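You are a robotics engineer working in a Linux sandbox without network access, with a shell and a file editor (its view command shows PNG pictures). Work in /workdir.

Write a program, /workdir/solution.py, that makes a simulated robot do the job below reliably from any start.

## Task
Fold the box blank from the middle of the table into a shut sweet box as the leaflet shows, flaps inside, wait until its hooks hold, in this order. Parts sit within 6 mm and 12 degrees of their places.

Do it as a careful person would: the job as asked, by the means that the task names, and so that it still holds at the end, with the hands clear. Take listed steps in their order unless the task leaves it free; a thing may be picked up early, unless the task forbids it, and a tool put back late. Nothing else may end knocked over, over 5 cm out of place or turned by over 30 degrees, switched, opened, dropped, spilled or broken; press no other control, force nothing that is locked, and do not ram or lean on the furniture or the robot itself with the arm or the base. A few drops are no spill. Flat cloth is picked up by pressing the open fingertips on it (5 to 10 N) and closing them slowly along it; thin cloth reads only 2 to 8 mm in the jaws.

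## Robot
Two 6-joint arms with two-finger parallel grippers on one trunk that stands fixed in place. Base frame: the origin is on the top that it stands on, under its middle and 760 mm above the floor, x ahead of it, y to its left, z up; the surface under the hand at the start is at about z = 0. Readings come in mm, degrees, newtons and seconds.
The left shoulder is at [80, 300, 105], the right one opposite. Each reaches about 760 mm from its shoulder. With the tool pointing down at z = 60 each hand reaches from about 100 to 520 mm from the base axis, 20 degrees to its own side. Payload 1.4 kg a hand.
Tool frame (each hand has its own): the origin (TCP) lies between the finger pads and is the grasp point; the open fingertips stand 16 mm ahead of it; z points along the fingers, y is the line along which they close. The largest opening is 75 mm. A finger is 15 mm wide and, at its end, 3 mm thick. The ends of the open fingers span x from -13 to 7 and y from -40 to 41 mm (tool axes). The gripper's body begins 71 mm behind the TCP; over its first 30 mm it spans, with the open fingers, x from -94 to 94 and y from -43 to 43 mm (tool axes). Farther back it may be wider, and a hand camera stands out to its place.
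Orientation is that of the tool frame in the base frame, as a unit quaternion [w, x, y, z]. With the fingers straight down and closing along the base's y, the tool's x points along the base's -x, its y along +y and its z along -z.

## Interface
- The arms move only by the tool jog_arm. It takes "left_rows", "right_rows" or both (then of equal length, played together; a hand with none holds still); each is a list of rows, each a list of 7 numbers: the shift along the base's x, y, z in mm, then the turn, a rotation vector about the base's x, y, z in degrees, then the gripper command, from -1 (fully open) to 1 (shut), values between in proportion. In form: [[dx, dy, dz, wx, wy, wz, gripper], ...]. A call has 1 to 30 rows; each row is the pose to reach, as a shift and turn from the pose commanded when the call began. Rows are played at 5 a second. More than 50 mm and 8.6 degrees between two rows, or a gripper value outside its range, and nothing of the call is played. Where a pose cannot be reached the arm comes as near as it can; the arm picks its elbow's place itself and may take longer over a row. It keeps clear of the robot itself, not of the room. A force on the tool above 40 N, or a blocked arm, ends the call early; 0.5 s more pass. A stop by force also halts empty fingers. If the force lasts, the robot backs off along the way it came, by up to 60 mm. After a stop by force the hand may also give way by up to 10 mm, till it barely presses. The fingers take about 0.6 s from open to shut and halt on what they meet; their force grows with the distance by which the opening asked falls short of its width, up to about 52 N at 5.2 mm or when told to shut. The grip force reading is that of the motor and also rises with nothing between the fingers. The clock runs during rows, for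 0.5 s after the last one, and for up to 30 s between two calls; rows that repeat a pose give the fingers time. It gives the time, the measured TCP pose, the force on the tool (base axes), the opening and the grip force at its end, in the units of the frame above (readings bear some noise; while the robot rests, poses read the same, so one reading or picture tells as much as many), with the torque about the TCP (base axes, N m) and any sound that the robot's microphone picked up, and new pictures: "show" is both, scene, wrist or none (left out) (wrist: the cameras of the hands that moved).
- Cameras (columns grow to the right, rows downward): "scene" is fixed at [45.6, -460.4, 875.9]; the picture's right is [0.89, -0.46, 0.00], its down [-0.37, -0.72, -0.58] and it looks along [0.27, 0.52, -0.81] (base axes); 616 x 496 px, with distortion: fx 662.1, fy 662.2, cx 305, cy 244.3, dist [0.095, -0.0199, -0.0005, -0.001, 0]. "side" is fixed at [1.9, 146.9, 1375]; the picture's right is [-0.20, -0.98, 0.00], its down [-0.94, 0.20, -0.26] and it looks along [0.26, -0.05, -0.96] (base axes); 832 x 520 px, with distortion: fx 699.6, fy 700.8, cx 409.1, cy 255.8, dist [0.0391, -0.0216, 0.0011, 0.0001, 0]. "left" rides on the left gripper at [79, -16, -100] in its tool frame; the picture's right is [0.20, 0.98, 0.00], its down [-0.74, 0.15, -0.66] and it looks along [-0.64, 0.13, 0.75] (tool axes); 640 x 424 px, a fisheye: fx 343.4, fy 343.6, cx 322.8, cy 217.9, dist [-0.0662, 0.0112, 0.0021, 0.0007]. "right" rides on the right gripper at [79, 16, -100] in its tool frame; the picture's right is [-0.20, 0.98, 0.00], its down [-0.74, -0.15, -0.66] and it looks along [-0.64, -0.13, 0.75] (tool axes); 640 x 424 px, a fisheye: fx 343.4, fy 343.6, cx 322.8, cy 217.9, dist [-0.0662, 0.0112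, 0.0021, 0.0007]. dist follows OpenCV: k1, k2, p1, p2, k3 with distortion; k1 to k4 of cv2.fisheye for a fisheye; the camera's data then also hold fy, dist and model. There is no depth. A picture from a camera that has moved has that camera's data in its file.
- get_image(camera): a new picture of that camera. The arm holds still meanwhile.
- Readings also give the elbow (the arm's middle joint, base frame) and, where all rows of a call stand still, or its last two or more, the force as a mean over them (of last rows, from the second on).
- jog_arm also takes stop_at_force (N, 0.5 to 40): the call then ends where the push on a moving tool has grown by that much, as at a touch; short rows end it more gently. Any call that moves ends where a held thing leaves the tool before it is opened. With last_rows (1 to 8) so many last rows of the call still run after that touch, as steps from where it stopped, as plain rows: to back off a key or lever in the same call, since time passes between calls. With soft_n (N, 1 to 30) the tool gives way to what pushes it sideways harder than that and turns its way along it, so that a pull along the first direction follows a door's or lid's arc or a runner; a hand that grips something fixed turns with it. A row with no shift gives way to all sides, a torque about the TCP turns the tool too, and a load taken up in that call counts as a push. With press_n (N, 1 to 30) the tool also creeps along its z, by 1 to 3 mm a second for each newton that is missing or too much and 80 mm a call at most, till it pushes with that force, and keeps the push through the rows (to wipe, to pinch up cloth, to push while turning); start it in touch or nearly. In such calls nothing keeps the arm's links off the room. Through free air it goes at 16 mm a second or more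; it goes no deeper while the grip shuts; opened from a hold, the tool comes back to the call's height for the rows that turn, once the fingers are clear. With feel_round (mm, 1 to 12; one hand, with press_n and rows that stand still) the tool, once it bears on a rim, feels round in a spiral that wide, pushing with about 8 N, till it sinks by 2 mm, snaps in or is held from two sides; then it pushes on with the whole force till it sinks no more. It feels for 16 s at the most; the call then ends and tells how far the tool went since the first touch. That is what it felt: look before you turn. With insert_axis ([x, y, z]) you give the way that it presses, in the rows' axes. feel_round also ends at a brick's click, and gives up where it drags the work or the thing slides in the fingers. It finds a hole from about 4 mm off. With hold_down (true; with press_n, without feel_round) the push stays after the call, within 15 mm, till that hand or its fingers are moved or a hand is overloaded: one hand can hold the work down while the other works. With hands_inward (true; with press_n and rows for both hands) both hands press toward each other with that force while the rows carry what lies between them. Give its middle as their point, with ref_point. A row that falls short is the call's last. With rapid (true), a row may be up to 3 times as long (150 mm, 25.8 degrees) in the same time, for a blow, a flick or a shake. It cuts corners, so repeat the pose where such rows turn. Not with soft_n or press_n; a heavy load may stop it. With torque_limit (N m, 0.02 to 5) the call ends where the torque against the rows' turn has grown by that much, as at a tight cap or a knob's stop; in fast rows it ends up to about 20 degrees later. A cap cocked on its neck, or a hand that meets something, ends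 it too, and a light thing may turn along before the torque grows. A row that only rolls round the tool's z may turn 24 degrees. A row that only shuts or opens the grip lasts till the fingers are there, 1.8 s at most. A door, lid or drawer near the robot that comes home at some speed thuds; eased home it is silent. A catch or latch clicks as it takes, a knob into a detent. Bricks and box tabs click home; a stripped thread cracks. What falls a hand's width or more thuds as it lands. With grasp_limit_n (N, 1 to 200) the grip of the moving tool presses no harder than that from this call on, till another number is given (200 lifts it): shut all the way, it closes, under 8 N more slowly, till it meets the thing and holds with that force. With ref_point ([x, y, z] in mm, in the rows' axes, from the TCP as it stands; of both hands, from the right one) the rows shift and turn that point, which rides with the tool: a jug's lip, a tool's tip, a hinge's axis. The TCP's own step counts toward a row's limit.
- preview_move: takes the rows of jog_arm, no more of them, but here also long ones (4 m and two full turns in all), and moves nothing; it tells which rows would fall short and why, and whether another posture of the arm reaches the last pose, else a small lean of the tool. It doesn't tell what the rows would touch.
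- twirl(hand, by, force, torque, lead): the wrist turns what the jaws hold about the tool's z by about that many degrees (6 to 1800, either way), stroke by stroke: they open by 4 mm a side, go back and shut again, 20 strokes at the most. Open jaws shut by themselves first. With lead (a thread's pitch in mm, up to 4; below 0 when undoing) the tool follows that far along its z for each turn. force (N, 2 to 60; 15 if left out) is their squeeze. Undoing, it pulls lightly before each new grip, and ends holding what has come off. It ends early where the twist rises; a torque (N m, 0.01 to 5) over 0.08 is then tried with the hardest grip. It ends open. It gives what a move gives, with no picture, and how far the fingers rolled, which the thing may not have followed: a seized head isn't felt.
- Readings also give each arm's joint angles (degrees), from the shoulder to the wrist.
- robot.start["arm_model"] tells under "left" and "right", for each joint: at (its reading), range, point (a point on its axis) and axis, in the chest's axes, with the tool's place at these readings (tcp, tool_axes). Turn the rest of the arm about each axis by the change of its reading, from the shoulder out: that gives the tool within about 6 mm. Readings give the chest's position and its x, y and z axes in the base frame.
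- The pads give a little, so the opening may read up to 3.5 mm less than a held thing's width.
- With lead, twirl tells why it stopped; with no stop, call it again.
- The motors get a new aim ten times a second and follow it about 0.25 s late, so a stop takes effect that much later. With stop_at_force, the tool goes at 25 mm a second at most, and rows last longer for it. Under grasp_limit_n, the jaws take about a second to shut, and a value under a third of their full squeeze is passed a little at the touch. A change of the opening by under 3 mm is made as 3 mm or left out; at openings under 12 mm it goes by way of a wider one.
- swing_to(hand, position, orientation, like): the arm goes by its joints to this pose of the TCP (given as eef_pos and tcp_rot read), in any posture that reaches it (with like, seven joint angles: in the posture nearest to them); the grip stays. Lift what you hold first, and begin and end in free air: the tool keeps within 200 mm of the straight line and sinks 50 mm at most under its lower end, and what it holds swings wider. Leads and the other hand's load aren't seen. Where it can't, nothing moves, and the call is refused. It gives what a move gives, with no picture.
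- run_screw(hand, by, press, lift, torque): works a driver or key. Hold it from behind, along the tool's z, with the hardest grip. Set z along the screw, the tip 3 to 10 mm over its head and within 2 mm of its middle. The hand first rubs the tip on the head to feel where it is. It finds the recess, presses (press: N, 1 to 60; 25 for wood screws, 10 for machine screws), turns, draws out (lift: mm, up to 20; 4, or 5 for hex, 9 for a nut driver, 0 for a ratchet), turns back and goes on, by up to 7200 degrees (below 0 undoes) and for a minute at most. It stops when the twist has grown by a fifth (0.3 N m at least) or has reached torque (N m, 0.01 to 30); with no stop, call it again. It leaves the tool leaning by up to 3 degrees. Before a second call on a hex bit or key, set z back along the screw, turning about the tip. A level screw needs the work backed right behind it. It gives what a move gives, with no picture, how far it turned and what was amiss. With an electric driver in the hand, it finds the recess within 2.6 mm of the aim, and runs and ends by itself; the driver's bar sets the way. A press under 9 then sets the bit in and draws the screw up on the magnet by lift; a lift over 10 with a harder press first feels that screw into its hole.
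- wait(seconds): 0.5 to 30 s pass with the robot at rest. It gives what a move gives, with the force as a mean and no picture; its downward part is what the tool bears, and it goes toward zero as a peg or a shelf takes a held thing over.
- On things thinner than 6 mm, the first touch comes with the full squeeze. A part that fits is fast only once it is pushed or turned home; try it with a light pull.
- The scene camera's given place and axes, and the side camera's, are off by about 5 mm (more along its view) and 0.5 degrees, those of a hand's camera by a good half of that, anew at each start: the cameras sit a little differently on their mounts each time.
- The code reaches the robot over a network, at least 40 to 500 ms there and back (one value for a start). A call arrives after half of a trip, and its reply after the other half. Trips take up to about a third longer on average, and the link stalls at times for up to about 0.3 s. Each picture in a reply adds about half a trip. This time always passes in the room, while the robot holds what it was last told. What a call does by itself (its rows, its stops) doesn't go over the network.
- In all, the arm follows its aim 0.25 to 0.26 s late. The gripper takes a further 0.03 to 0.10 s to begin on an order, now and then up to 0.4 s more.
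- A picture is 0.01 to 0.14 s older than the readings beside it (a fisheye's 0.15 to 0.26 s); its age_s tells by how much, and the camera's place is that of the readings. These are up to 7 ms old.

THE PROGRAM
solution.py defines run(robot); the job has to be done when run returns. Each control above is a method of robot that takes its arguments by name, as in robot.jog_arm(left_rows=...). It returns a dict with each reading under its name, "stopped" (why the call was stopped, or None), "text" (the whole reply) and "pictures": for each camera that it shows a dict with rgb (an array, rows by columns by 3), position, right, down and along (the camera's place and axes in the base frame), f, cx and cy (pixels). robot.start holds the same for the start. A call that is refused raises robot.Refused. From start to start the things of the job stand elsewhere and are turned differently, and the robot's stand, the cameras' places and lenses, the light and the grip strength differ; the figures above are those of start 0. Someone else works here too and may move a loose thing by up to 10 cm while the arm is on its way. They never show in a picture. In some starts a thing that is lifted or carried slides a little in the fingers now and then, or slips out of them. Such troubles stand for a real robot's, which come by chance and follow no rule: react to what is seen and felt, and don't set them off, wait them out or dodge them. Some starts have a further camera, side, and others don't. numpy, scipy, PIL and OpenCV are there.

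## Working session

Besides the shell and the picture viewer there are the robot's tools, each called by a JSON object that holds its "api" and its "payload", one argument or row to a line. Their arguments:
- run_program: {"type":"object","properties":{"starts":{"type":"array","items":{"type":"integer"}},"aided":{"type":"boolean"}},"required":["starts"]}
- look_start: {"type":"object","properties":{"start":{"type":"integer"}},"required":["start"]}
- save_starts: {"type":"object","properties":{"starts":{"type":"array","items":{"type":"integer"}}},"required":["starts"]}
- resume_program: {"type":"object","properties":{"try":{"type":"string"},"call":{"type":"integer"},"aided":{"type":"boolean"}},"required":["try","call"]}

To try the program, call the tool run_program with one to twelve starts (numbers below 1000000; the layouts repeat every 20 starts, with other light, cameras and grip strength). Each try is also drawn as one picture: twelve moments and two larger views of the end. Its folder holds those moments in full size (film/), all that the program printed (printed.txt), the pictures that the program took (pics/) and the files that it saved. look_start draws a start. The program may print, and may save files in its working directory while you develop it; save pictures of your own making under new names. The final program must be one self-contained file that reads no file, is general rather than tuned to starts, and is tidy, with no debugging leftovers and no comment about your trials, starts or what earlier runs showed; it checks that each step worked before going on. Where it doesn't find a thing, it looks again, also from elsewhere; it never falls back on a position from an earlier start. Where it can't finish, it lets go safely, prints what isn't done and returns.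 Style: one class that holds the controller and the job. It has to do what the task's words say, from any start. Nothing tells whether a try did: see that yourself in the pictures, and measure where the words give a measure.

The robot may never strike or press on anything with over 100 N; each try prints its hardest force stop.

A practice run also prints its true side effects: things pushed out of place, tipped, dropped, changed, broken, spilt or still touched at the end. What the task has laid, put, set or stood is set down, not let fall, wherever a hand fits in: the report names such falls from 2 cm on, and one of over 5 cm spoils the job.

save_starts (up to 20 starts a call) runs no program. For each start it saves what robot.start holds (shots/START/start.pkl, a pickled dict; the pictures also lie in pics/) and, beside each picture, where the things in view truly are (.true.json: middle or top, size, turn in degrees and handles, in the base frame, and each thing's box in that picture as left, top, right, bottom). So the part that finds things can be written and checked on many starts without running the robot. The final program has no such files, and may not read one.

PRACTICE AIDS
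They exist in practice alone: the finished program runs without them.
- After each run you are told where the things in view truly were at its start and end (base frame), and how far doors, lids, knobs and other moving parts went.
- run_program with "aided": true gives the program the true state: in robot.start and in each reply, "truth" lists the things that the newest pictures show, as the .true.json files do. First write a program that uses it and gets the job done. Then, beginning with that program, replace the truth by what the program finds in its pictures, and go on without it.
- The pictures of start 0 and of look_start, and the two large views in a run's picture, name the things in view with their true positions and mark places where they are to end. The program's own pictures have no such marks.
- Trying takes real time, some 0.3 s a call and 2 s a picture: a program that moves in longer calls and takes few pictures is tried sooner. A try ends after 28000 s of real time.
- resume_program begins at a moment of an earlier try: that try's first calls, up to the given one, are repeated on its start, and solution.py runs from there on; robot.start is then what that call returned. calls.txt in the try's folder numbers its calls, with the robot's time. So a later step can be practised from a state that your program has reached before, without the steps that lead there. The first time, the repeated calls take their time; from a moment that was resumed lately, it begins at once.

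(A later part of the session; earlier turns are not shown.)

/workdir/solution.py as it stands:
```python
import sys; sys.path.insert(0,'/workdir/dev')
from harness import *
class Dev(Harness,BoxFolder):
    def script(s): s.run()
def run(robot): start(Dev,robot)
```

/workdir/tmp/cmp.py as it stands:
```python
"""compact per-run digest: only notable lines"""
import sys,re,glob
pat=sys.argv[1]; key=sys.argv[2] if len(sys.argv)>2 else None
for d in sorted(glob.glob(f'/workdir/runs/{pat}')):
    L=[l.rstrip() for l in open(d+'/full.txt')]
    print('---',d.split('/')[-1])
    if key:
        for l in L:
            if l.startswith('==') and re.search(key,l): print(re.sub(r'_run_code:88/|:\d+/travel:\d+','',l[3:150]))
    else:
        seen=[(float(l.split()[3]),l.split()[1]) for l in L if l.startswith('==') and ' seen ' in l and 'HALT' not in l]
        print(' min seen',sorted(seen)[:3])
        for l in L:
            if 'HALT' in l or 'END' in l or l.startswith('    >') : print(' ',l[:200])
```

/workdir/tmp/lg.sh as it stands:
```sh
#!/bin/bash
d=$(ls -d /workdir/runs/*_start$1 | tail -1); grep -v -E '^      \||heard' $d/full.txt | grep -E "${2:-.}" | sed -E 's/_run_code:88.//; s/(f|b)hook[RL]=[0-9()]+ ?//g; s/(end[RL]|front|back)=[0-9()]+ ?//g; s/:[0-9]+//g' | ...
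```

{"api": "run_program", "payload": {
  "starts": [700,703,706,709,710,712,715,718],
  "aided": true
}}

```text
start 700: the program ran to its end; ended at 484 s after 242 calls; force stops 0; side effects: none; picture: runs/059_start700/film.png
truly, at the start (base frame, mm): box blank middle [290.0, -10.0, 1.0], turned -81.0 degrees; far front hook tab middle [426.0, 342.0, 26.0], turned to 20.0 degrees (shut 90.0, open 0.0); far lid corner tab middle [359.0, 224.0, 14.0], turned to 16.0 degrees (shut 90.0, open 0.0); far front hook tab middle [355.0, 400.0, 12.0], turned to -0.0 degrees (shut 90.0, open 0.0); far end wall middle [478.0, 396.0, 25.0], turned to 22.0 degrees (shut 90.0, open 0.0); front wall middle [342.0, 408.0, 20.0], turned to 13.0 degrees (shut 90.0, open 0.0); near lid corner tab middle [343.0, 399.0, 3.0], turned to 0.0 degrees (shut 90.0, open 0.0); near lid corner tab middle [334.0, 395.0, 2.0], turned to 0.0 degrees (shut 90.0, open 0.0); near lid corner tab middle [337.0, 410.0, 4.0], turned to 0.0 degrees (shut 90.0, open 0.0); mobile phone middle [311.0, -378.0, 5.0], turned -93.0 degrees; far lid side flap middle [367.0, 161.0, 11.0], turned to 33.9 degrees (shut 90.0, open 0.0); near lid corner tab middle [300.0, 392.0, 1.0], turned to 0.0 degrees (shut 90.0, open 0.0); phone side key middle [326.0, -417.0, 5.0], slid to -0.0 (shut 0.0, open 1.0); tuck flap middle [256.0, 210.0, 9.0], turned to 34.0 degrees (shut 90.0, open 0.0); box blank middle [392.0, 468.0, 16.0], turned -130.0 degrees; near lid side flap middle [603.0, -261.0, 139.0], turned to 88.7 degrees (shut 90.0, open 0.0)
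truly, at the end (base frame, mm): box blank middle [271.0, -8.0, 1.0], turned 179.0 degrees; far front hook tab middle [426.0, 342.0, 26.0], turned to 20.0 degrees (shut 90.0, open 0.0); far end wall middle [478.0, 396.0, 25.0], turned to 22.0 degrees (shut 90.0, open 0.0); far front hook tab middle [355.0, 400.0, 12.0], turned to -0.0 degrees (shut 90.0, open 0.0); front wall middle [342.0, 408.0, 20.0], turned to 13.0 degrees (shut 90.0, open 0.0); mobile phone middle [311.0, -378.0, 5.0], turned -93.0 degrees; phone side key middle [326.0, -417.0, 5.0], slid to -0.0 (shut 0.0, open 1.0); near lid corner tab middle [334.0, 395.0, 2.0], turned to 0.0 degrees (shut 90.0, open 0.0); near lid corner tab middle [337.0, 410.0, 4.0], turned to 0.0 degrees (shut 90.0, open 0.0); near lid corner tab middle [300.0, 392.0, 1.0], turned to 0.0 degrees (shut 90.0, open 0.0); box blank middle [392.0, 468.0, 16.0], turned -130.0 degrees; front wall middle [322.0, 462.0, 14.0], turned to -0.0 degrees (shut 90.0, open 0.0); near lid side flap middle [603.0, -261.0, 139.0], turned to 88.7 degrees (shut 90.0, open 0.0); near lid side flap middle [599.0, -431.0, 138.0], turned to 88.7 degrees (shut 90.0, open 0.0); near front hook tab middle [264.0, 478.0, 30.0], turned to 36.0 degrees (shut 90.0, open 0.0); front wall middle [283.0, 481.0, 12.0], turned to -0.1 degrees (shut 90.0, open 0.0)
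truly, parts that move: far front hook tab turns from 90 (shut) to 0 (open) degrees: 20 at the start, 20 to 20 on the way, 20 at the end; far lid corner tab turns from 90 (shut) to 0 (open) degrees: 16 at the start, 15.1 to 116.5 on the way, 89 at the end; far front hook tab turns from 90 (shut) to 0 (open) degrees: -0 at the start, -0 to -0 on the way, -0 at the end; far end wall turns from 90 (shut) to 0 (open) degrees: 22 at the start, 22 to 91.1 on the way, 22 at the end; front wall turns from 90 (shut) to 0 (open) degrees: 13 at the start, 13 to 90.3 on the way, 89.4 at the end; near lid corner tab turns from 90 (shut) to 0 (open) degrees: 0 at the start, 0 to 0 on the way, 0 at the end; near lid corner tab turns from 90 (shut) to 0 (open) degrees: 0 at the start, 0 to 0 on the way, 0 at the end; near lid corner tab turns from 90 (shut) to 0 (open) degrees: 0 at the start, 0 to 0 on the way, 0 at the end
The box is folded and shut.

start 703: the program ran to its end; ended at 583 s after 242 calls; force stops 0; side effects: none; picture: runs/059_start703/film.png
truly, at the start (base frame, mm): box blank middle [290.0, -10.0, 1.0], turned -81.0 degrees; far front hook tab middle [426.0, 342.0, 26.0], turned to 20.0 degrees (shut 90.0, open 0.0); far lid corner tab middle [359.0, 224.0, 14.0], turned to 16.0 degrees (shut 90.0, open 0.0); far front hook tab middle [355.0, 400.0, 12.0], turned to -0.0 degrees (shut 90.0, open 0.0); far end wall middle [478.0, 396.0, 25.0], turned to 22.0 degrees (shut 90.0, open 0.0); front wall middle [342.0, 408.0, 20.0], turned to 13.0 degrees (shut 90.0, open 0.0); near lid corner tab middle [343.0, 399.0, 3.0], turned to 0.0 degrees (shut 90.0, open 0.0); near lid corner tab middle [334.0, 395.0, 2.0], turned to 0.0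 degrees (shut 90.0, open 0.0); near lid corner tab middle [337.0, 410.0, 4.0], turned to 0.0 degrees (shut 90.0, open 0.0); mobile phone middle [311.0, -378.0, 5.0], turned -93.0 degrees; far lid side flap middle [367.0, 161.0, 11.0], turned to 33.9 degrees (shut 90.0, open 0.0); near lid corner tab middle [300.0, 392.0, 1.0], turned to 0.0 degrees (shut 90.0, open 0.0); box blank middle [392.0, 468.0, 16.0], turned -130.0 degrees; tuck flap middle [256.0, 210.0, 9.0], turned to 34.0 degrees (shut 90.0, open 0.0); near lid side flap middle [603.0, -261.0, 139.0], turned to 88.7 degrees (shut 90.0, open 0.0); front wall middle [322.0, 462.0, 14.0], turned to -0.0 degrees (shut 90.0, open 0.0)
truly, at the end (base frame, mm): box blank middle [278.0, -13.0, 1.0], turned 177.0 degrees; far front hook tab middle [426.0, 342.0, 26.0], turned to 20.0 degrees (shut 90.0, open 0.0); far end wall middle [478.0, 396.0, 25.0], turned to 22.0 degrees (shut 90.0, open 0.0); far front hook tab middle [355.0, 400.0, 12.0], turned to -0.0 degrees (shut 90.0, open 0.0); front wall middle [342.0, 408.0, 20.0], turned to 13.0 degrees (shut 90.0, open 0.0); near lid corner tab middle [343.0, 399.0, 3.0], turned to 0.0 degrees (shut 90.0, open 0.0); mobile phone middle [311.0, -378.0, 5.0], turned -93.0 degrees; near lid corner tab middle [334.0, 395.0, 2.0], turned to 0.0 degrees (shut 90.0, open 0.0); near lid corner tab middle [337.0, 410.0, 4.0], turned to 0.0 degrees (shut 90.0, open 0.0); phone side key middle [326.0, -417.0, 5.0], slid to -0.0 (shut 0.0, open 1.0); box blank middle [392.0, 468.0, 16.0], turned -130.0 degrees; near lid corner tab middle [300.0, 392.0, 1.0], turned to 0.0 degrees (shut 90.0, open 0.0); near lid side flap middle [603.0, -261.0, 139.0], turned to 88.7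 degrees (shut 90.0, open 0.0); front wall middle [322.0, 462.0, 14.0], turned to -0.0 degrees (shut 90.0, open 0.0); far back hook tab middle [523.0, 458.0, 23.0], turned to 22.0 degrees (shut 90.0, open 0.0); box blank middle [377.0, 519.0, 15.0], turned -134.0 degrees
truly, parts that move: far front hook tab turns from 90 (shut) to 0 (open) degrees: 20 at the start, 20 to 20 on the way, 20 at the end; far lid corner tab turns from 90 (shut) to 0 (open) degrees: 16 at the start, 14.8 to 117.1 on the way, 89 at the end; far front hook tab turns from 90 (shut) to 0 (open) degrees: -0 at the start, -0 to -0 on the way, -0 at the end; far end wall turns from 90 (shut) to 0 (open) degrees: 22 at the start, 22 to 91 on the way, 22 at the end; front wall turns from 90 (shut) to 0 (open) degrees: 13 at the start, 13 to 13 on the way, 13 at the end; near lid corner tab turns from 90 (shut) to 0 (open) degrees: 0 at the start, 0 to 0 on the way, 0 at the end; near lid corner tab turns from 90 (shut) to 0 (open) degrees: 0 at the start, 0 to 0 on the way, 0 at the end; near lid corner tab turns from 90 (shut) to 0 (open) degrees: 0 at the start, 0 to 0 on the way, 0 at the end
The box is folded and shut.

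start 706: the program ran to its end; ended at 471 s after 247 calls; force stops 0; side effects: none; picture: runs/059_start706/film.png
truly, at the start (base frame, mm): box blank middle [290.0, -10.0, 1.0], turned -81.0 degrees; far front hook tab middle [426.0, 342.0, 26.0], turned to 20.0 degrees (shut 90.0, open 0.0); far lid corner tab middle [359.0, 224.0, 14.0], turned to 16.0 degrees (shut 90.0, open 0.0); far front hook tab middle [355.0, 400.0, 12.0], turned to -0.0 degrees (shut 90.0, open 0.0); far end wall middle [478.0, 396.0, 25.0], turned to 22.0 degrees (shut 90.0, open 0.0); front wall middle [342.0, 408.0, 20.0], turned to 13.0 degrees (shut 90.0, open 0.0); mobile phone middle [311.0, -378.0, 5.0], turned -93.0 degrees; near lid corner tab middle [343.0, 399.0, 3.0], turned to 0.0 degrees (shut 90.0, open 0.0); near lid corner tab middle [334.0, 395.0, 2.0], turned to 0.0 degrees (shut 90.0, open 0.0); near lid corner tab middle [337.0, 410.0, 4.0], turned to 0.0 degrees (shut 90.0, open 0.0); far lid side flap middle [367.0, 161.0, 11.0], turned to 33.9 degrees (shut 90.0, open 0.0); phone side key middle [326.0, -417.0, 5.0], slid to -0.0 (shut 0.0, open 1.0); near lid corner tab middle [300.0, 392.0, 1.0], turned to 0.0 degrees (shut 90.0, open 0.0); tuck flap middle [256.0, 210.0, 9.0], turned to 34.0 degrees (shut 90.0, open 0.0); box blank middle [392.0, 468.0, 16.0], turned -130.0 degrees; near lid side flap middle [603.0, -261.0, 139.0], turned to 88.7 degrees (shut 90.0, open 0.0)
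truly, at the end (base frame, mm): box blank middle [254.0, -8.0, 1.0], turned 179.0 degrees; far front hook tab middle [426.0, 342.0, 26.0], turned to 20.0 degrees (shut 90.0, open 0.0); front wall middle [342.0, 408.0, 20.0], turned to 13.0 degrees (shut 90.0, open 0.0); far front hook tab middle [355.0, 400.0, 12.0], turned to -0.0 degrees (shut 90.0, open 0.0); near lid corner tab middle [343.0, 399.0, 3.0], turned to 0.0 degrees (shut 90.0, open 0.0); near lid corner tab middle [334.0, 395.0, 2.0], turned to 0.0 degrees (shut 90.0, open 0.0); near lid corner tab middle [337.0, 410.0, 4.0], turned to 0.0 degrees (shut 90.0, open 0.0); far end wall middle [478.0, 396.0, 25.0], turned to 22.0 degrees (shut 90.0, open 0.0); mobile phone middle [311.0, -378.0, 5.0], turned -93.0 degrees; near lid corner tab middle [300.0, 392.0, 1.0], turned to 0.0 degrees (shut 90.0, open 0.0); phone side key middle [326.0, -417.0, 5.0], slid to -0.0 (shut 0.0, open 1.0); box blank middle [392.0, 468.0, 16.0], turned -130.0 degrees; front wall middle [322.0, 462.0, 14.0], turned to -0.0 degrees (shut 90.0, open 0.0); near front hook tab middle [264.0, 478.0, 30.0], turned to 36.0 degrees (shut 90.0, open 0.0); front wall middle [283.0, 481.0, 12.0], turned to -0.1 degrees (shut 90.0, open 0.0); near lid side flap middle [603.0, -261.0, 139.0], turned to 88.7 degrees (shut 90.0, open 0.0)
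truly, parts that move: far front hook tab turns from 90 (shut) to 0 (open) degrees: 20 at the start, 20 to 20 on the way, 20 at the end; far lid corner tab turns from 90 (shut) to 0 (open) degrees: 16 at the start, 14.9 to 115 on the way, 89 at the end; far front hook tab turns from 90 (shut) to 0 (open) degrees: -0 at the start, -0 to -0 on the way, -0 at the end; far end wall turns from 90 (shut) to 0 (open) degrees: 22 at the start, 22 to 90.1 on the way, 22 at the end; front wall turns from 90 (shut) to 0 (open) degrees: 13 at the start, 13 to 90.7 on the way, 89.4 at the end; near lid corner tab turns from 90 (shut) to 0 (open) degrees: 0 at the start, 0 to 0 on the way, 0 at the end; near lid corner tab turns from 90 (shut) to 0 (open) degrees: 0 at the start, 0 to 0 on the way, 0 at the end; near lid corner tab turns from 90 (shut) to 0 (open) degrees: 0 at the start, 0 to 0 on the way, 0 at the end
The box is folded and shut.

start 709: the program ran to its end; ended at 511 s after 242 calls; force stops 0; side effects: none; picture: runs/059_start709/film.png
truly, at the start (base frame, mm): box blank middle [290.0, -10.0, 1.0], turned -81.0 degrees; far front hook tab middle [426.0, 342.0, 26.0], turned to 20.0 degrees (shut 90.0, open 0.0); far lid corner tab middle [359.0, 224.0, 14.0], turned to 16.0 degrees (shut 90.0, open 0.0); far front hook tab middle [355.0, 400.0, 12.0], turned to -0.0 degrees (shut 90.0, open 0.0); far end wall middle [478.0, 396.0, 25.0], turned to 22.0 degrees (shut 90.0, open 0.0); front wall middle [342.0, 408.0, 20.0], turned to 13.0 degrees (shut 90.0, open 0.0); mobile phone middle [311.0, -378.0, 5.0], turned -93.0 degrees; near lid corner tab middle [343.0, 399.0, 3.0], turned to 0.0 degrees (shut 90.0, open 0.0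); near lid corner tab middle [334.0, 395.0, 2.0], turned to 0.0 degrees (shut 90.0, open 0.0); near lid corner tab middle [337.0, 410.0, 4.0], turned to 0.0 degrees (shut 90.0, open 0.0); far lid side flap middle [367.0, 161.0, 11.0], turned to 33.9 degrees (shut 90.0, open 0.0); near lid corner tab middle [300.0, 392.0, 1.0], turned to 0.0 degrees (shut 90.0, open 0.0); box blank middle [392.0, 468.0, 16.0], turned -130.0 degrees; tuck flap middle [256.0, 210.0, 9.0], turned to 34.0 degrees (shut 90.0, open 0.0); near lid side flap middle [603.0, -261.0, 139.0], turned to 88.7 degrees (shut 90.0, open 0.0); front wall middle [322.0, 462.0, 14.0], turned to -0.0 degrees (shut 90.0, open 0.0)
truly, at the end (base frame, mm): box blank middle [270.0, -10.0, 1.0], turned -180.0 degrees; far front hook tab middle [426.0, 342.0, 26.0], turned to 20.0 degrees (shut 90.0, open 0.0); far end wall middle [478.0, 396.0, 25.0], turned to 22.0 degrees (shut 90.0, open 0.0); far front hook tab middle [355.0, 400.0, 12.0], turned to -0.0 degrees (shut 90.0, open 0.0); front wall middle [342.0, 408.0, 20.0], turned to 13.0 degrees (shut 90.0, open 0.0); mobile phone middle [311.0, -378.0, 5.0], turned -93.0 degrees; near lid corner tab middle [343.0, 399.0, 3.0], turned to 0.0 degrees (shut 90.0, open 0.0); near lid corner tab middle [334.0, 395.0, 2.0], turned to 0.0 degrees (shut 90.0, open 0.0); near lid corner tab middle [337.0, 410.0, 4.0], turned to 0.0 degrees (shut 90.0, open 0.0); phone side key middle [326.0, -417.0, 5.0], slid to -0.0 (shut 0.0, open 1.0); near lid corner tab middle [300.0, 392.0, 1.0], turned to 0.0 degrees (shut 90.0, open 0.0); box blank middle [392.0, 468.0, 16.0], turned -130.0 degrees; front wall middle [322.0, 462.0, 14.0], turned to -0.0 degrees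 (shut 90.0, open 0.0); far back hook tab middle [523.0, 458.0, 23.0], turned to 22.0 degrees (shut 90.0, open 0.0); near lid side flap middle [603.0, -261.0, 139.0], turned to 88.7 degrees (shut 90.0, open 0.0); near lid side flap middle [599.0, -431.0, 138.0], turned to 88.7 degrees (shut 90.0, open 0.0)
truly, parts that move: far front hook tab turns from 90 (shut) to 0 (open) degrees: 20 at the start, 20 to 20 on the way, 20 at the end; far lid corner tab turns from 90 (shut) to 0 (open) degrees: 16 at the start, 14.9 to 115.9 on the way, 89 at the end; far front hook tab turns from 90 (shut) to 0 (open) degrees: -0 at the start, -0 to -0 on the way, -0 at the end; far end wall turns from 90 (shut) to 0 (open) degrees: 22 at the start, 22 to 90 on the way, 22 at the end; front wall turns from 90 (shut) to 0 (open) degrees: 13 at the start, 13 to 13 on the way, 13 at the end; near lid corner tab turns from 90 (shut) to 0 (open) degrees: 0 at the start, 0 to 0 on the way, 0 at the end; near lid corner tab turns from 90 (shut) to 0 (open) degrees: 0 at the start, 0 to 0 on the way, 0 at the end; near lid corner tab turns from 90 (shut) to 0 (open) degrees: 0 at the start, 0 to 0 on the way, 0 at the end
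The box is folded and shut.

start 710: the program ran to its end; ended at 547 s after 274 calls; force stops 0; side effects: none; picture: runs/059_start710/film.png
truly, at the start (base frame, mm): box blank middle [290.0, -10.0, 1.0], turned -81.0 degrees; far front hook tab middle [426.0, 342.0, 26.0], turned to 20.0 degrees (shut 90.0, open 0.0); far lid corner tab middle [359.0, 224.0, 14.0], turned to 16.0 degrees (shut 90.0, open 0.0); far front hook tab middle [355.0, 400.0, 12.0], turned to -0.0 degrees (shut 90.0, open 0.0); far end wall middle [478.0, 396.0, 25.0], turned to 22.0 degrees (shut 90.0, open 0.0); front wall middle [342.0, 408.0, 20.0], turned to 13.0 degrees (shut 90.0, open 0.0); near lid corner tab middle [343.0, 399.0, 3.0], turned to 0.0 degrees (shut 90.0, open 0.0); near lid corner tab middle [334.0, 395.0, 2.0], turned to 0.0 degrees (shut 90.0, open 0.0); mobile phone middle [311.0, -378.0, 5.0], turned -93.0 degrees; near lid corner tab middle [337.0, 410.0, 4.0], turned to 0.0 degrees (shut 90.0, open 0.0); far lid side flap middle [367.0, 161.0, 11.0], turned to 33.9 degrees (shut 90.0, open 0.0); near lid corner tab middle [300.0, 392.0, 1.0], turned to 0.0 degrees (shut 90.0, open 0.0); box blank middle [392.0, 468.0, 16.0], turned -130.0 degrees; tuck flap middle [256.0, 210.0, 9.0], turned to 34.0 degrees (shut 90.0, open 0.0); near lid side flap middle [603.0, -261.0, 139.0], turned to 88.7 degrees (shut 90.0, open 0.0); front wall middle [322.0, 462.0, 14.0], turned to -0.0 degrees (shut 90.0, open 0.0)
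truly, at the end (base frame, mm): box blank middle [272.0, -23.0, 1.0], turned 179.0 degrees; far front hook tab middle [426.0, 342.0, 26.0], turned to 20.0 degrees (shut 90.0, open 0.0); far end wall middle [478.0, 396.0, 25.0], turned to 22.0 degrees (shut 90.0, open 0.0); far front hook tab middle [355.0, 400.0, 12.0], turned to -0.0 degrees (shut 90.0, open 0.0); front wall middle [342.0, 408.0, 20.0], turned to 13.0 degrees (shut 90.0, open 0.0); mobile phone middle [311.0, -378.0, 5.0], turned -93.0 degrees; near lid corner tab middle [343.0, 399.0, 3.0], turned to 0.0 degrees (shut 90.0, open 0.0); near lid corner tab middle [334.0, 395.0, 2.0], turned to 0.0 degrees (shut 90.0, open 0.0); phone side key middle [326.0, -417.0, 5.0], slid to -0.0 (shut 0.0, open 1.0); near lid corner tab middle [337.0, 410.0, 4.0], turned to 0.0 degrees (shut 90.0, open 0.0); near lid corner tab middle [300.0, 392.0, 1.0], turned to 0.0 degrees (shut 90.0, open 0.0); box blank middle [392.0, 468.0, 16.0], turned -130.0 degrees; front wall middle [322.0, 462.0, 14.0], turned to -0.0 degrees (shut 90.0, open 0.0); far back hook tab middle [523.0, 458.0, 23.0], turned to 22.0 degrees (shut 90.0, open 0.0); near lid side flap middle [603.0, -261.0, 139.0], turned to 88.7 degrees (shut 90.0, open 0.0); near lid side flap middle [599.0, -431.0, 138.0], turned to 88.7 degrees (shut 90.0, open 0.0)
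truly, parts that move: far front hook tab turns from 90 (shut) to 0 (open) degrees: 20 at the start, 20 to 20 on the way, 20 at the end; far lid corner tab turns from 90 (shut) to 0 (open) degrees: 16 at the start, 14.4 to 117 on the way, 89 at the end; far front hook tab turns from 90 (shut) to 0 (open) degrees: -0 at the start, -0 to -0 on the way, -0 at the end; far end wall turns from 90 (shut) to 0 (open) degrees: 22 at the start, 22 to 91.2 on the way, 22 at the end; front wall turns from 90 (shut) to 0 (open) degrees: 13 at the start, 13 to 13 on the way, 13 at the end; near lid corner tab turns from 90 (shut) to 0 (open) degrees: 0 at the start, 0 to 0 on the way, 0 at the end; near lid corner tab turns from 90 (shut) to 0 (open) degrees: 0 at the start, 0 to 0 on the way, 0 at the end; near lid corner tab turns from 90 (shut) to 0 (open) degrees: 0 at the start, 0 to 0 on the way, 0 at the end
Could not tuck the lid in: the crease "lid" is seen at 69 degrees only.
The box is folded and shut.

start 712: the program ran to its end; ended at 505 s after 262 calls; force stops 0; side effects: none; picture: runs/059_start712/film.png
truly, at the start (base frame, mm): box blank middle [340.0, -60.0, 1.0], turned -81.0 degrees; front wall middle [392.0, 358.0, 20.0], turned to 13.0 degrees (shut 90.0, open 0.0); far front hook tab middle [476.0, 292.0, 26.0], turned to 20.0 degrees (shut 90.0, open 0.0); near lid corner tab middle [393.0, 349.0, 3.0], turned to 0.0 degrees (shut 90.0, open 0.0); near lid corner tab middle [384.0, 345.0, 2.0], turned to 0.0 degrees (shut 90.0, open 0.0); near lid corner tab middle [350.0, 342.0, 1.0], turned to 0.0 degrees (shut 90.0, open 0.0); front wall middle [372.0, 412.0, 14.0], turned to -0.0 degrees (shut 90.0, open 0.0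); far lid corner tab middle [409.0, 174.0, 14.0], turned to 16.0 degrees (shut 90.0, open 0.0); box blank middle [442.0, 418.0, 16.0], turned -130.0 degrees; far end wall middle [528.0, 346.0, 25.0], turned to 22.0 degrees (shut 90.0, open 0.0); near front hook tab middle [314.0, 428.0, 30.0], turned to 36.0 degrees (shut 90.0, open 0.0); mobile phone middle [361.0, -428.0, 5.0], turned -93.0 degrees; front wall middle [333.0, 431.0, 12.0], turned to -0.1 degrees (shut 90.0, open 0.0); tuck flap middle [321.0, 428.0, 2.0], turned to 0.0 degrees (shut 90.0, open 0.0); tuck flap middle [306.0, 160.0, 9.0], turned to 34.0 degrees (shut 90.0, open 0.0); box blank middle [427.0, 469.0, 15.0], turned -134.0 degrees
truly, at the end (base frame, mm): box blank middle [284.0, -20.0, 1.0], turned -180.0 degrees; front wall middle [392.0, 358.0, 20.0], turned to 13.0 degrees (shut 90.0, open 0.0); far front hook tab middle [405.0, 350.0, 12.0], turned to -0.0 degrees (shut 90.0, open 0.0); far front hook tab middle [476.0, 292.0, 26.0], turned to 20.0 degrees (shut 90.0, open 0.0); near lid corner tab middle [393.0, 349.0, 3.0], turned to 0.0 degrees (shut 90.0, open 0.0); near lid corner tab middle [387.0, 360.0, 4.0], turned to 0.0 degrees (shut 90.0, open 0.0); near lid corner tab middle [384.0, 345.0, 2.0], turned to 0.0 degrees (shut 90.0, open 0.0); near lid corner tab middle [350.0, 342.0, 1.0], turned to 0.0 degrees (shut 90.0, open 0.0); front wall middle [372.0, 412.0, 14.0], turned to -0.0 degrees (shut 90.0, open 0.0); box blank middle [442.0, 418.0, 16.0], turned -130.0 degrees; far end wall middle [528.0, 346.0, 25.0], turned to 22.0 degrees (shut 90.0, open 0.0); mobile phone middle [361.0, -428.0, 5.0], turned -93.0 degrees; near front hook tab middle [314.0, 428.0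, 30.0], turned to 36.0 degrees (shut 90.0, open 0.0); front wall middle [333.0, 431.0, 12.0], turned to -0.1 degrees (shut 90.0, open 0.0); box blank middle [427.0, 469.0, 15.0], turned -134.0 degrees; tuck flap middle [321.0, 428.0, 2.0], turned to 0.0 degrees (shut 90.0, open 0.0)
truly, parts that move: front wall turns from 90 (shut) to 0 (open) degrees: 13 at the start, 13 to 13 on the way, 13 at the end; far front hook tab turns from 90 (shut) to 0 (open) degrees: 20 at the start, 0.8 to 90.5 on the way, 88.9 at the end; near lid corner tab turns from 90 (shut) to 0 (open) degrees: 0 at the start, 0 to 0 on the way, 0 at the end; near lid corner tab turns from 90 (shut) to 0 (open) degrees: 0 at the start, 0 to 0 on the way, 0 at the end; near lid corner tab turns from 90 (shut) to 0 (open) degrees: 0 at the start, 0 to 0 on the way, 0 at the end; front wall turns from 90 (shut) to 0 (open) degrees: -0 at the start, -0 to -0 on the way, -0 at the end; far lid corner tab turns from 90 (shut) to 0 (open) degrees: 16 at the start, 15.1 to 116.9 on the way, 89 at the end; far end wall turns from 90 (shut) to 0 (open) degrees: 22 at the start, 22 to 90.3 on the way, 22 at the end
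Could not fold the side flaps: the crease "sideL" is seen at 56 degrees only.
The box is folded and shut.

start 715: the program ran to its end; ended at 467 s after 242 calls; force stops 0; side effects: none; picture: runs/059_start715/film.png
truly, at the start (base frame, mm): box blank middle [290.0, -10.0, 1.0], turned -81.0 degrees; far front hook tab middle [426.0, 342.0, 26.0], turned to 20.0 degrees (shut 90.0, open 0.0); far lid corner tab middle [359.0, 224.0, 14.0], turned to 16.0 degrees (shut 90.0, open 0.0); far end wall middle [478.0, 396.0, 25.0], turned to 22.0 degrees (shut 90.0, open 0.0); front wall middle [342.0, 408.0, 20.0], turned to 13.0 degrees (shut 90.0, open 0.0); mobile phone middle [311.0, -378.0, 5.0], turned -93.0 degrees; near lid corner tab middle [343.0, 399.0, 3.0], turned to 0.0 degrees (shut 90.0, open 0.0); near lid corner tab middle [334.0, 395.0, 2.0], turned to 0.0 degrees (shut 90.0, open 0.0); near lid corner tab middle [337.0, 410.0, 4.0], turned to 0.0 degrees (shut 90.0, open 0.0); far lid side flap middle [367.0, 161.0, 11.0], turned to 33.9 degrees (shut 90.0, open 0.0); near lid corner tab middle [300.0, 392.0, 1.0], turned to 0.0 degrees (shut 90.0, open 0.0); tuck flap middle [256.0, 210.0, 9.0], turned to 34.0 degrees (shut 90.0, open 0.0); box blank middle [392.0, 468.0, 16.0], turned -130.0 degrees; near lid side flap middle [603.0, -261.0, 139.0], turned to 88.7 degrees (shut 90.0, open 0.0); front wall middle [322.0, 462.0, 14.0], turned to -0.0 degrees (shut 90.0, open 0.0); far back hook tab middle [523.0, 458.0, 23.0], turned to 22.0 degrees (shut 90.0, open 0.0)
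truly, at the end (base frame, mm): box blank middle [254.0, -10.0, 1.0], turned 177.0 degrees; far front hook tab middle [426.0, 342.0, 26.0], turned to 20.0 degrees (shut 90.0, open 0.0); front wall middle [342.0, 408.0, 20.0], turned to 13.0 degrees (shut 90.0, open 0.0); near lid corner tab middle [343.0, 399.0, 3.0], turned to 0.0 degrees (shut 90.0, open 0.0); near lid corner tab middle [334.0, 395.0, 2.0], turned to 0.0 degrees (shut 90.0, open 0.0); far end wall middle [478.0, 396.0, 25.0], turned to 22.0 degrees (shut 90.0, open 0.0); mobile phone middle [311.0, -378.0, 5.0], turned -93.0 degrees; near lid corner tab middle [300.0, 392.0, 1.0], turned to 0.0 degrees (shut 90.0, open 0.0); phone side key middle [326.0, -417.0, 5.0], slid to -0.0 (shut 0.0, open 1.0); box blank middle [392.0, 468.0, 16.0], turned -130.0 degrees; front wall middle [322.0, 462.0, 14.0], turned to -0.0 degrees (shut 90.0, open 0.0); near front hook tab middle [264.0, 478.0, 30.0], turned to 36.0 degrees (shut 90.0, open 0.0); near lid side flap middle [603.0, -261.0, 139.0], turned to 88.7 degrees (shut 90.0, open 0.0); front wall middle [283.0, 481.0, 12.0], turned to -0.1 degrees (shut 90.0, open 0.0); far back hook tab middle [523.0, 458.0, 23.0], turned to 22.0 degrees (shut 90.0, open 0.0); box blank middle [377.0, 519.0, 15.0], turned -134.0 degrees
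truly, parts that move: far front hook tab turns from 90 (shut) to 0 (open) degrees: 20 at the start, 0.6 to 90.5 on the way, 20 at the end; far lid corner tab turns from 90 (shut) to 0 (open) degrees: 16 at the start, 15 to 116.2 on the way, 89 at the end; far end wall turns from 90 (shut) to 0 (open) degrees: 22 at the start, 22 to 90 on the way, 22 at the end; front wall turns from 90 (shut) to 0 (open) degrees: 13 at the start, 13 to 13 on the way, 13 at the end; near lid corner tab turns from 90 (shut) to 0 (open) degrees: 0 at the start, 0 to 0 on the way, 0 at the end; near lid corner tab turns from 90 (shut) to 0 (open) degrees: 0 at the start, 0 to 0 on the way, 0 at the end; near lid corner tab turns from 90 (shut) to 0 (open) degrees: 0 at the start, 0 to 0 on the way, 0 at the end; far lid side flap turns from 90 (shut) to 0 (open) degrees: 33.9 at the start, 17.8 to 88.6 on the way, 88.6 at the end
The box is folded and shut.

start 718: the program ran to its end; ended at 461 s after 242 calls; force stops 0; side effects: none; picture: runs/059_start718/film.png
truly, at the start (base frame, mm): box blank middle [290.0, -10.0, 1.0], turned -81.0 degrees; far front hook tab middle [426.0, 342.0, 26.0], turned to 20.0 degrees (shut 90.0, open 0.0); far lid corner tab middle [359.0, 224.0, 14.0], turned to 16.0 degrees (shut 90.0, open 0.0); far front hook tab middle [355.0, 400.0, 12.0], turned to -0.0 degrees (shut 90.0, open 0.0); far end wall middle [478.0, 396.0, 25.0], turned to 22.0 degrees (shut 90.0, open 0.0); front wall middle [342.0, 408.0, 20.0], turned to 13.0 degrees (shut 90.0, open 0.0); near lid corner tab middle [343.0, 399.0, 3.0], turned to 0.0 degrees (shut 90.0, open 0.0); mobile phone middle [311.0, -378.0, 5.0], turned -93.0 degrees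; near lid corner tab middle [334.0, 395.0, 2.0], turned to 0.0 degrees (shut 90.0, open 0.0); near lid corner tab middle [337.0, 410.0, 4.0], turned to 0.0 degrees (shut 90.0, open 0.0); far lid side flap middle [367.0, 161.0, 11.0], turned to 33.9 degrees (shut 90.0, open 0.0); phone side key middle [326.0, -417.0, 5.0], slid to -0.0 (shut 0.0, open 1.0); near lid corner tab middle [300.0, 392.0, 1.0], turned to 0.0 degrees (shut 90.0, open 0.0); box blank middle [392.0, 468.0, 16.0], turned -130.0 degrees; tuck flap middle [256.0, 210.0, 9.0], turned to 34.0 degrees (shut 90.0, open 0.0); near lid side flap middle [603.0, -261.0, 139.0], turned to 88.7 degrees (shut 90.0, open 0.0)
truly, at the end (base frame, mm): box blank middle [274.0, -2.0, 1.0], turned 176.0 degrees; far front hook tab middle [426.0, 342.0, 26.0], turned to 20.0 degrees (shut 90.0, open 0.0); far front hook tab middle [355.0, 400.0, 12.0], turned to -0.0 degrees (shut 90.0, open 0.0); far end wall middle [478.0, 396.0, 25.0], turned to 22.0 degrees (shut 90.0, open 0.0); front wall middle [342.0, 408.0, 20.0], turned to 13.0 degrees (shut 90.0, open 0.0); near lid corner tab middle [343.0, 399.0, 3.0], turned to 0.0 degrees (shut 90.0, open 0.0); mobile phone middle [311.0, -378.0, 5.0], turned -93.0 degrees; near lid corner tab middle [334.0, 395.0, 2.0], turned to 0.0 degrees (shut 90.0, open 0.0); near lid corner tab middle [337.0, 410.0, 4.0], turned to 0.0 degrees (shut 90.0, open 0.0); phone side key middle [326.0, -417.0, 5.0], slid to -0.0 (shut 0.0, open 1.0); near lid corner tab middle [300.0, 392.0, 1.0], turned to 0.0 degrees (shut 90.0, open 0.0); box blank middle [392.0, 468.0, 16.0], turned -130.0 degrees; front wall middle [322.0, 462.0, 14.0], turned to -0.0 degrees (shut 90.0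, open 0.0); near lid side flap middle [603.0, -261.0, 139.0], turned to 88.7 degrees (shut 90.0, open 0.0); far back hook tab middle [523.0, 458.0, 23.0], turned to 22.0 degrees (shut 90.0, open 0.0); near lid side flap middle [599.0, -431.0, 138.0], turned to 88.7 degrees (shut 90.0, open 0.0)
truly, parts that move: far front hook tab turns from 90 (shut) to 0 (open) degrees: 20 at the start, 20 to 20 on the way, 20 at the end; far lid corner tab turns from 90 (shut) to 0 (open) degrees: 16 at the start, 15.1 to 116.4 on the way, 89 at the end; far front hook tab turns from 90 (shut) to 0 (open) degrees: -0 at the start, -0 to -0 on the way, -0 at the end; far end wall turns from 90 (shut) to 0 (open) degrees: 22 at the start, 22 to 90.4 on the way, 22 at the end; front wall turns from 90 (shut) to 0 (open) degrees: 13 at the start, 13 to 90.2 on the way, 13 at the end; near lid corner tab turns from 90 (shut) to 0 (open) degrees: 0 at the start, 0 to 0 on the way, 0 at the end; near lid corner tab turns from 90 (shut) to 0 (open) degrees: 0 at the start, 0 to 0 on the way, 0 at the end; near lid corner tab turns from 90 (shut) to 0 (open) degrees: 0 at the start, 0 to 0 on the way, 0 at the end
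The box is folded and shut.
```

```bash
cd /workdir; python tmp/cmp.py '059*' | cut -c1-230; echo; echo 712; tmp/lg.sh 712 'fold_side|look_between|HALT|FOUND|reopen|lower_lid|tuck_in' 
```

```text
--- 059_start700
 min seen [(0.63, '#203'), (0.66, '#117'), (0.7, '#179')]
      > heard: thud, thud
      > heard: thud
      > heard: thud, thud
      > heard: thud
      > heard: thud
      > heard: thud
      > heard: thud
      > heard: thud
      > heard: thud
      > heard: thud
      > heard: thud
      > heard: thud
      > heard: thud
      > heard: thud
      > heard: thud
      > heard: thud, thud, thud, thud
      > heard: thud, thud, thud, thud
      > heard: thud
      > heard: thud, thud
  == END cornerR=89 sideR=89 tuck=85 cornerL=89 sideL=89 lid=93 bhookL=88 back=90 bhookR=89 endL=90 fhookL=89 front=89 fhookR=89 endR=90
--- 059_start703
 min seen [(0.62, '#203'), (0.71, '#100'), (0.72, '#117')]
      > heard: thud, thud
      > heard: thud
      > heard: thud, thud
      > heard: thud
      > heard: thud
      > heard: thud
      > heard: thud
      > heard: thud
      > heard: thud
      > heard: thud
      > heard: thud
      > heard: thud
      > heard: thud
      > heard: thud
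      > heard: thud
      > heard: thud, thud, thud, thud
      > heard: thud, thud, thud, thud
      > heard: thud
      > heard: thud, thud
  == END cornerR=89 sideR=89 tuck=85 cornerL=89 sideL=89 lid=93 bhookL=89 back=90 bhookR=89 endL=90 fhookL=89 front=89 fhookR=89 endR=90
--- 059_start706
 min seen [(0.64, '#208'), (0.68, '#122'), (0.7, '#59')]
      > heard: thud, thud
      > heard: thud
      > heard: thud
      > heard: thud
      > heard: thud
      > heard: thud
      > heard: thud
      > heard: thud, thud
      > heard: thud
      > heard: thud
      > heard: thud
      > heard: thud
      > heard: thud
      > heard: thud
      > heard: thud
      > heard: thud
      > heard: thud, thud, thud, thud
      > heard: thud, thud, thud, thud
      > heard: thud
      > heard: thud, thud
  == END cornerR=89 sideR=89 tuck=84 cornerL=89 sideL=89 lid=93 bhookL=89 back=90 bhookR=89 endL=90 fhookL=89 front=89 fhookR=89 endR=90
--- 059_start709
 min seen [(0.63, '#203'), (0.7, '#117'), (0.72, '#179')]
      > heard: thud, thud
      > heard: thud
      > heard: thud
      > heard: thud
      > heard: thud
      > heard: thud
      > heard: thud
      > heard: thud, thud
      > heard: thud
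      > heard: thud
      > heard: thud
      > heard: thud
      > heard: thud
      > heard: thud
      > heard: thud
      > heard: thud
      > heard: thud, thud, thud, thud
      > heard: thud, thud, thud, thud
      > heard: thud
      > heard: thud, thud
  == END cornerR=89 sideR=89 tuck=84 cornerL=89 sideL=89 lid=93 bhookL=89 back=90 endL=90 bhookR=89 fhookL=89 front=89 fhookR=89 endR=90
--- 059_start710
 min seen [(0.63, '#117'), (0.66, '#271'), (0.67, '#203')]
      > heard: thud, thud
      > heard: thud
      > heard: thud
      > heard: thud
      > heard: thud
      > heard: thud
      > heard: thud
      > heard: thud
      > heard: thud
      > heard: thud
      > heard: thud
      > heard: thud
      > heard: thud
      > heard: thud, thud, thud, thud
      > heard: thud
      > heard: thud, thud, thud
  == #224 HALT step 8: the crease "lid" is seen at 69 degrees only
      > heard: thud
      > heard: thud, thud
  == END cornerR=89 sideR=89 tuck=85 cornerL=89 sideL=89 lid=92 bhookL=89 back=90 bhookR=89 endL=90 fhookL=89 front=89 fhookR=89 endR=90
--- 059_start712
 min seen [(0.66, '#203'), (0.7, '#117'), (0.72, '#100')]
      > heard: thud, thud
      > heard: thud
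      > heard: thud, thud
      > heard: thud
      > heard: thud
      > heard: thud
      > heard: thud
      > heard: thud
      > heard: thud
      > heard: thud
      > heard: thud
      > heard: thud
      > heard: thud
      > heard: thud
      > heard: thud
      > heard: thud, thud, thud, thud
      > heard: thud, thud, thud, thud
  == #203 HALT step 6: the crease "sideL" is seen at 56 degrees only
      > right hand out of reach, approached as far as the arm can: row 5 (row 5: the arm would meet the robot's body; short by 7.0 mm and 0.0 degrees)
      > heard: thud
      > heard: thud
      > heard: thud, thud
  == END cornerR=89 tuck=85 cornerL=89 sideL=89 lid=93 bhookL=89 back=90 sideR=89 front=89 fhookR=89 bhookR=89 fhookL=89 endL=90 endR=90
--- 059_start715
 min seen [(0.67, '#203'), (0.74, '#117'), (0.77, '#154')]
      > heard: thud, thud
      > heard: thud
      > heard: thud
      > heard: thud
      > heard: thud
      > heard: thud
      > heard: thud
      > heard: thud
      > heard: thud
      > heard: thud
      > heard: thud
      > heard: thud
      > heard: thud
      > heard: thud
      > heard: thud, thud, thud, thud
      > heard: thud, thud, thud, thud
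      > heard: thud
      > heard: thud
      > heard: thud, thud
  == END cornerR=89 sideR=89 tuck=85 cornerL=89 sideL=89 lid=93 bhookL=89 back=90 endL=90 bhookR=89 fhookL=89 front=89 fhookR=89 endR=90
--- 059_start718
 min seen [(0.65, '#203'), (0.69, '#117'), (0.73, '#100')]
      > heard: thud, thud
      > heard: thud
      > heard: thud
      > heard: thud
      > heard: thud
      > heard: thud
      > heard: thud
      > heard: thud
      > heard: thud
      > heard: thud
      > heard: thud
      > heard: thud
      > heard: thud
      > heard: thud
      > heard: thud
      > heard: thud, thud, thud, thud
      > heard: thud, thud
      > heard: thud, thud
      > heard: thud
      > heard: thud, thud
  == END cornerR=89 sideR=89 tuck=84 cornerL=89 sideL=89 lid=93 bhookL=89 back=90 endL=90 bhookR=89 fhookL=89 front=89 fhookR=89 endR=90

712
== #12 FOUND done=0 [  9.  337.7 -59. ]
== #188 t=354 fold_side_flaps/travel 284 -14 1 y-91 t0 
== #189 t=358 fold_side_flaps/travel 284 -14 1 y-91 t0 
== #192   seen 0.82 fold_side_flaps 
== #193 t=363 fold_side_flaps 284 -14 1 y-91 t0 
== #194 t=368 fold_side_flaps 286 -16 1 y-90 t0 sideL=99 sideR=103 cornerR=104 cornerL=99
== #197   seen 0.78 look_between_fingers/look_between_fingers sideR=96(103) cornerR=94(104)
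== #198 t=374 fold_side_flaps 286 -16 1 y-91 t0 sideL=102 cornerL=102
== #199 t=378 fold_side_flaps 284 -17 1 y-91 t0 sideR=88 sideL=88 cornerR=90 cornerL=91 lid=28
== #200 t=381 fold_side_flaps 284 -17 1 y-91 t0 cornerR=88 cornerL=88
== #203   seen 0.66 fold_side_flaps sideL=56(88)
== #203 HALT step 6: the crease "sideL" is seen at 56 degrees only
== #223 FOUND done=7 [-90.6 276.4 -15.9]
== #224 t=431 lower_lid/travel 284 -17 1 y-91 t0 
== #225 t=436 lower_lid 284 -17 1 y-91 t0 lid=58
== #226 t=438 lower_lid 284 -17 1 y-91 t0 
== #231   seen 0.80 lower_lid/measure_lid 
== #232 t=445 tuck_in/travel 284 -17 1 y-91 t0 
== #233 t=447 tuck_in 284 -17 1 y-91 t0 
== #234 t=448 tuck_in/travel 284 -17 1 y-91 t0 
== #235 t=450 tuck_in 284 -17 1 y-91 t0 
== #236 t=452 tuck_in 284 -17 1 y-91 t1 tuck=91 lid=65
== #237 t=455 tuck_in 285 -17 1 y-91 t0 tuck=102 lid=76
== #238 t=457 tuck_in 284 -20 1 y-90 t0 tuck=95
== #239 t=459 tuck_in 284 -20 1 y-90 t0 
== #244   seen 0.82 tuck_in/measure_lid 
```

```bash
cd /workdir; echo 710; tmp/lg.sh 710 'fold_side|look_between|HALT|FOUND|reopen|lower_lid|tuck_in|measure_lid|shut_lid'
```

```text
710
== #12 FOUND done=0 [ 10.3 288.6  -8.9]
== #188 t=372 fold_side_flaps/travel 280 -19 1 y-94 t0 
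== #189 t=377 fold_side_flaps/travel 280 -19 1 y-94 t0 
== #192   seen 0.74 fold_side_flaps 
== #193 t=382 fold_side_flaps 280 -19 1 y-94 t0 
== #194 t=386 fold_side_flaps 281 -21 1 y-94 t0 sideL=96 sideR=104 cornerL=96 cornerR=105
== #197   seen 0.76 look_between_fingers/look_between_fingers sideR=96(104) cornerR=95(105)
== #198 t=392 fold_side_flaps 281 -21 1 y-94 t0 sideL=102 cornerL=103
== #199 t=397 fold_side_flaps 280 -21 1 y-94 t0 sideR=94 sideL=90 cornerR=96 cornerL=92 lid=32
== #200 t=399 fold_side_flaps 280 -21 1 y-94 t0 cornerR=88 cornerL=88 sideR=88 lid=30
== #203   seen 0.67 fold_side_flaps 
== #204 t=405 lower_lid/travel 280 -21 1 y-94 t0 
== #205 t=410 lower_lid 279 -21 1 y-94 t0 lid=57
== #206 t=412 lower_lid 279 -21 1 y-94 t0 
== #207 t=413 measure_lid/travel 279 -21 1 y-94 t0 
== #211   seen 0.77 lower_lid/measure_lid 
== #212 t=421 tuck_in/travel 279 -21 1 y-94 t0 
== #213 t=423 tuck_in 279 -21 1 y-94 t0 
== #214 t=424 tuck_in/travel 279 -21 1 y-94 t0 
== #215 t=426 tuck_in 279 -21 1 y-94 t0 
== #216 t=428 tuck_in 272 -21 1 y-93 t0 tuck=50 lid=66
== #217 t=431 tuck_in 272 -20 1 y-93 t0 tuck=63 lid=72
== #218 t=433 tuck_in 267 -20 21 y-93 t22 tuck=66
== #219 t=435 tuck_in 267 -20 21 y-93 t22 
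== #220 t=436 measure_lid/travel 272 -20 1 y-93 t0 tuck=57
== #224   seen 0.82 tuck_in/measure_lid 
== #224 HALT step 8: the crease "lid" is seen at 69 degrees only
== #243 FOUND done=8 [-91.6 272.4 -16.2]
== #244 t=483 tuck_in/travel 272 -20 1 y-93 t0 
== #245 t=485 tuck_in 272 -20 1 y-93 t0 
== #246 t=489 tuck_in/travel 272 -20 1 y-93 t0 
== #247 t=491 tuck_in 272 -20 1 y-93 t0 
== #248 t=494 tuck_in 272 -20 1 y-92 t0 tuck=83 lid=75
== #249 t=495 tuck_in 272 -20 1 y-92 t0 tuck=102
== #250 t=497 tuck_in 272 -23 1 y-91 t0 tuck=95
== #251 t=499 tuck_in 272 -23 1 y-91 t0 
== #252 t=500 measure_lid/travel 272 -23 1 y-91 t0 
== #256   seen 0.74 tuck_in/measure_lid 
== #257 t=506 shut_lid/travel 272 -23 1 y-91 t0 
== #258 t=509 shut_lid 272 -23 1 y-91 t0 tuck=85 lid=92
== #259 t=511 shut_lid 272 -23 1 y-91 t0 
== #271   seen 0.66 shut_lid sideL=79(89) sideR=80(89) tuck=69(85)
```

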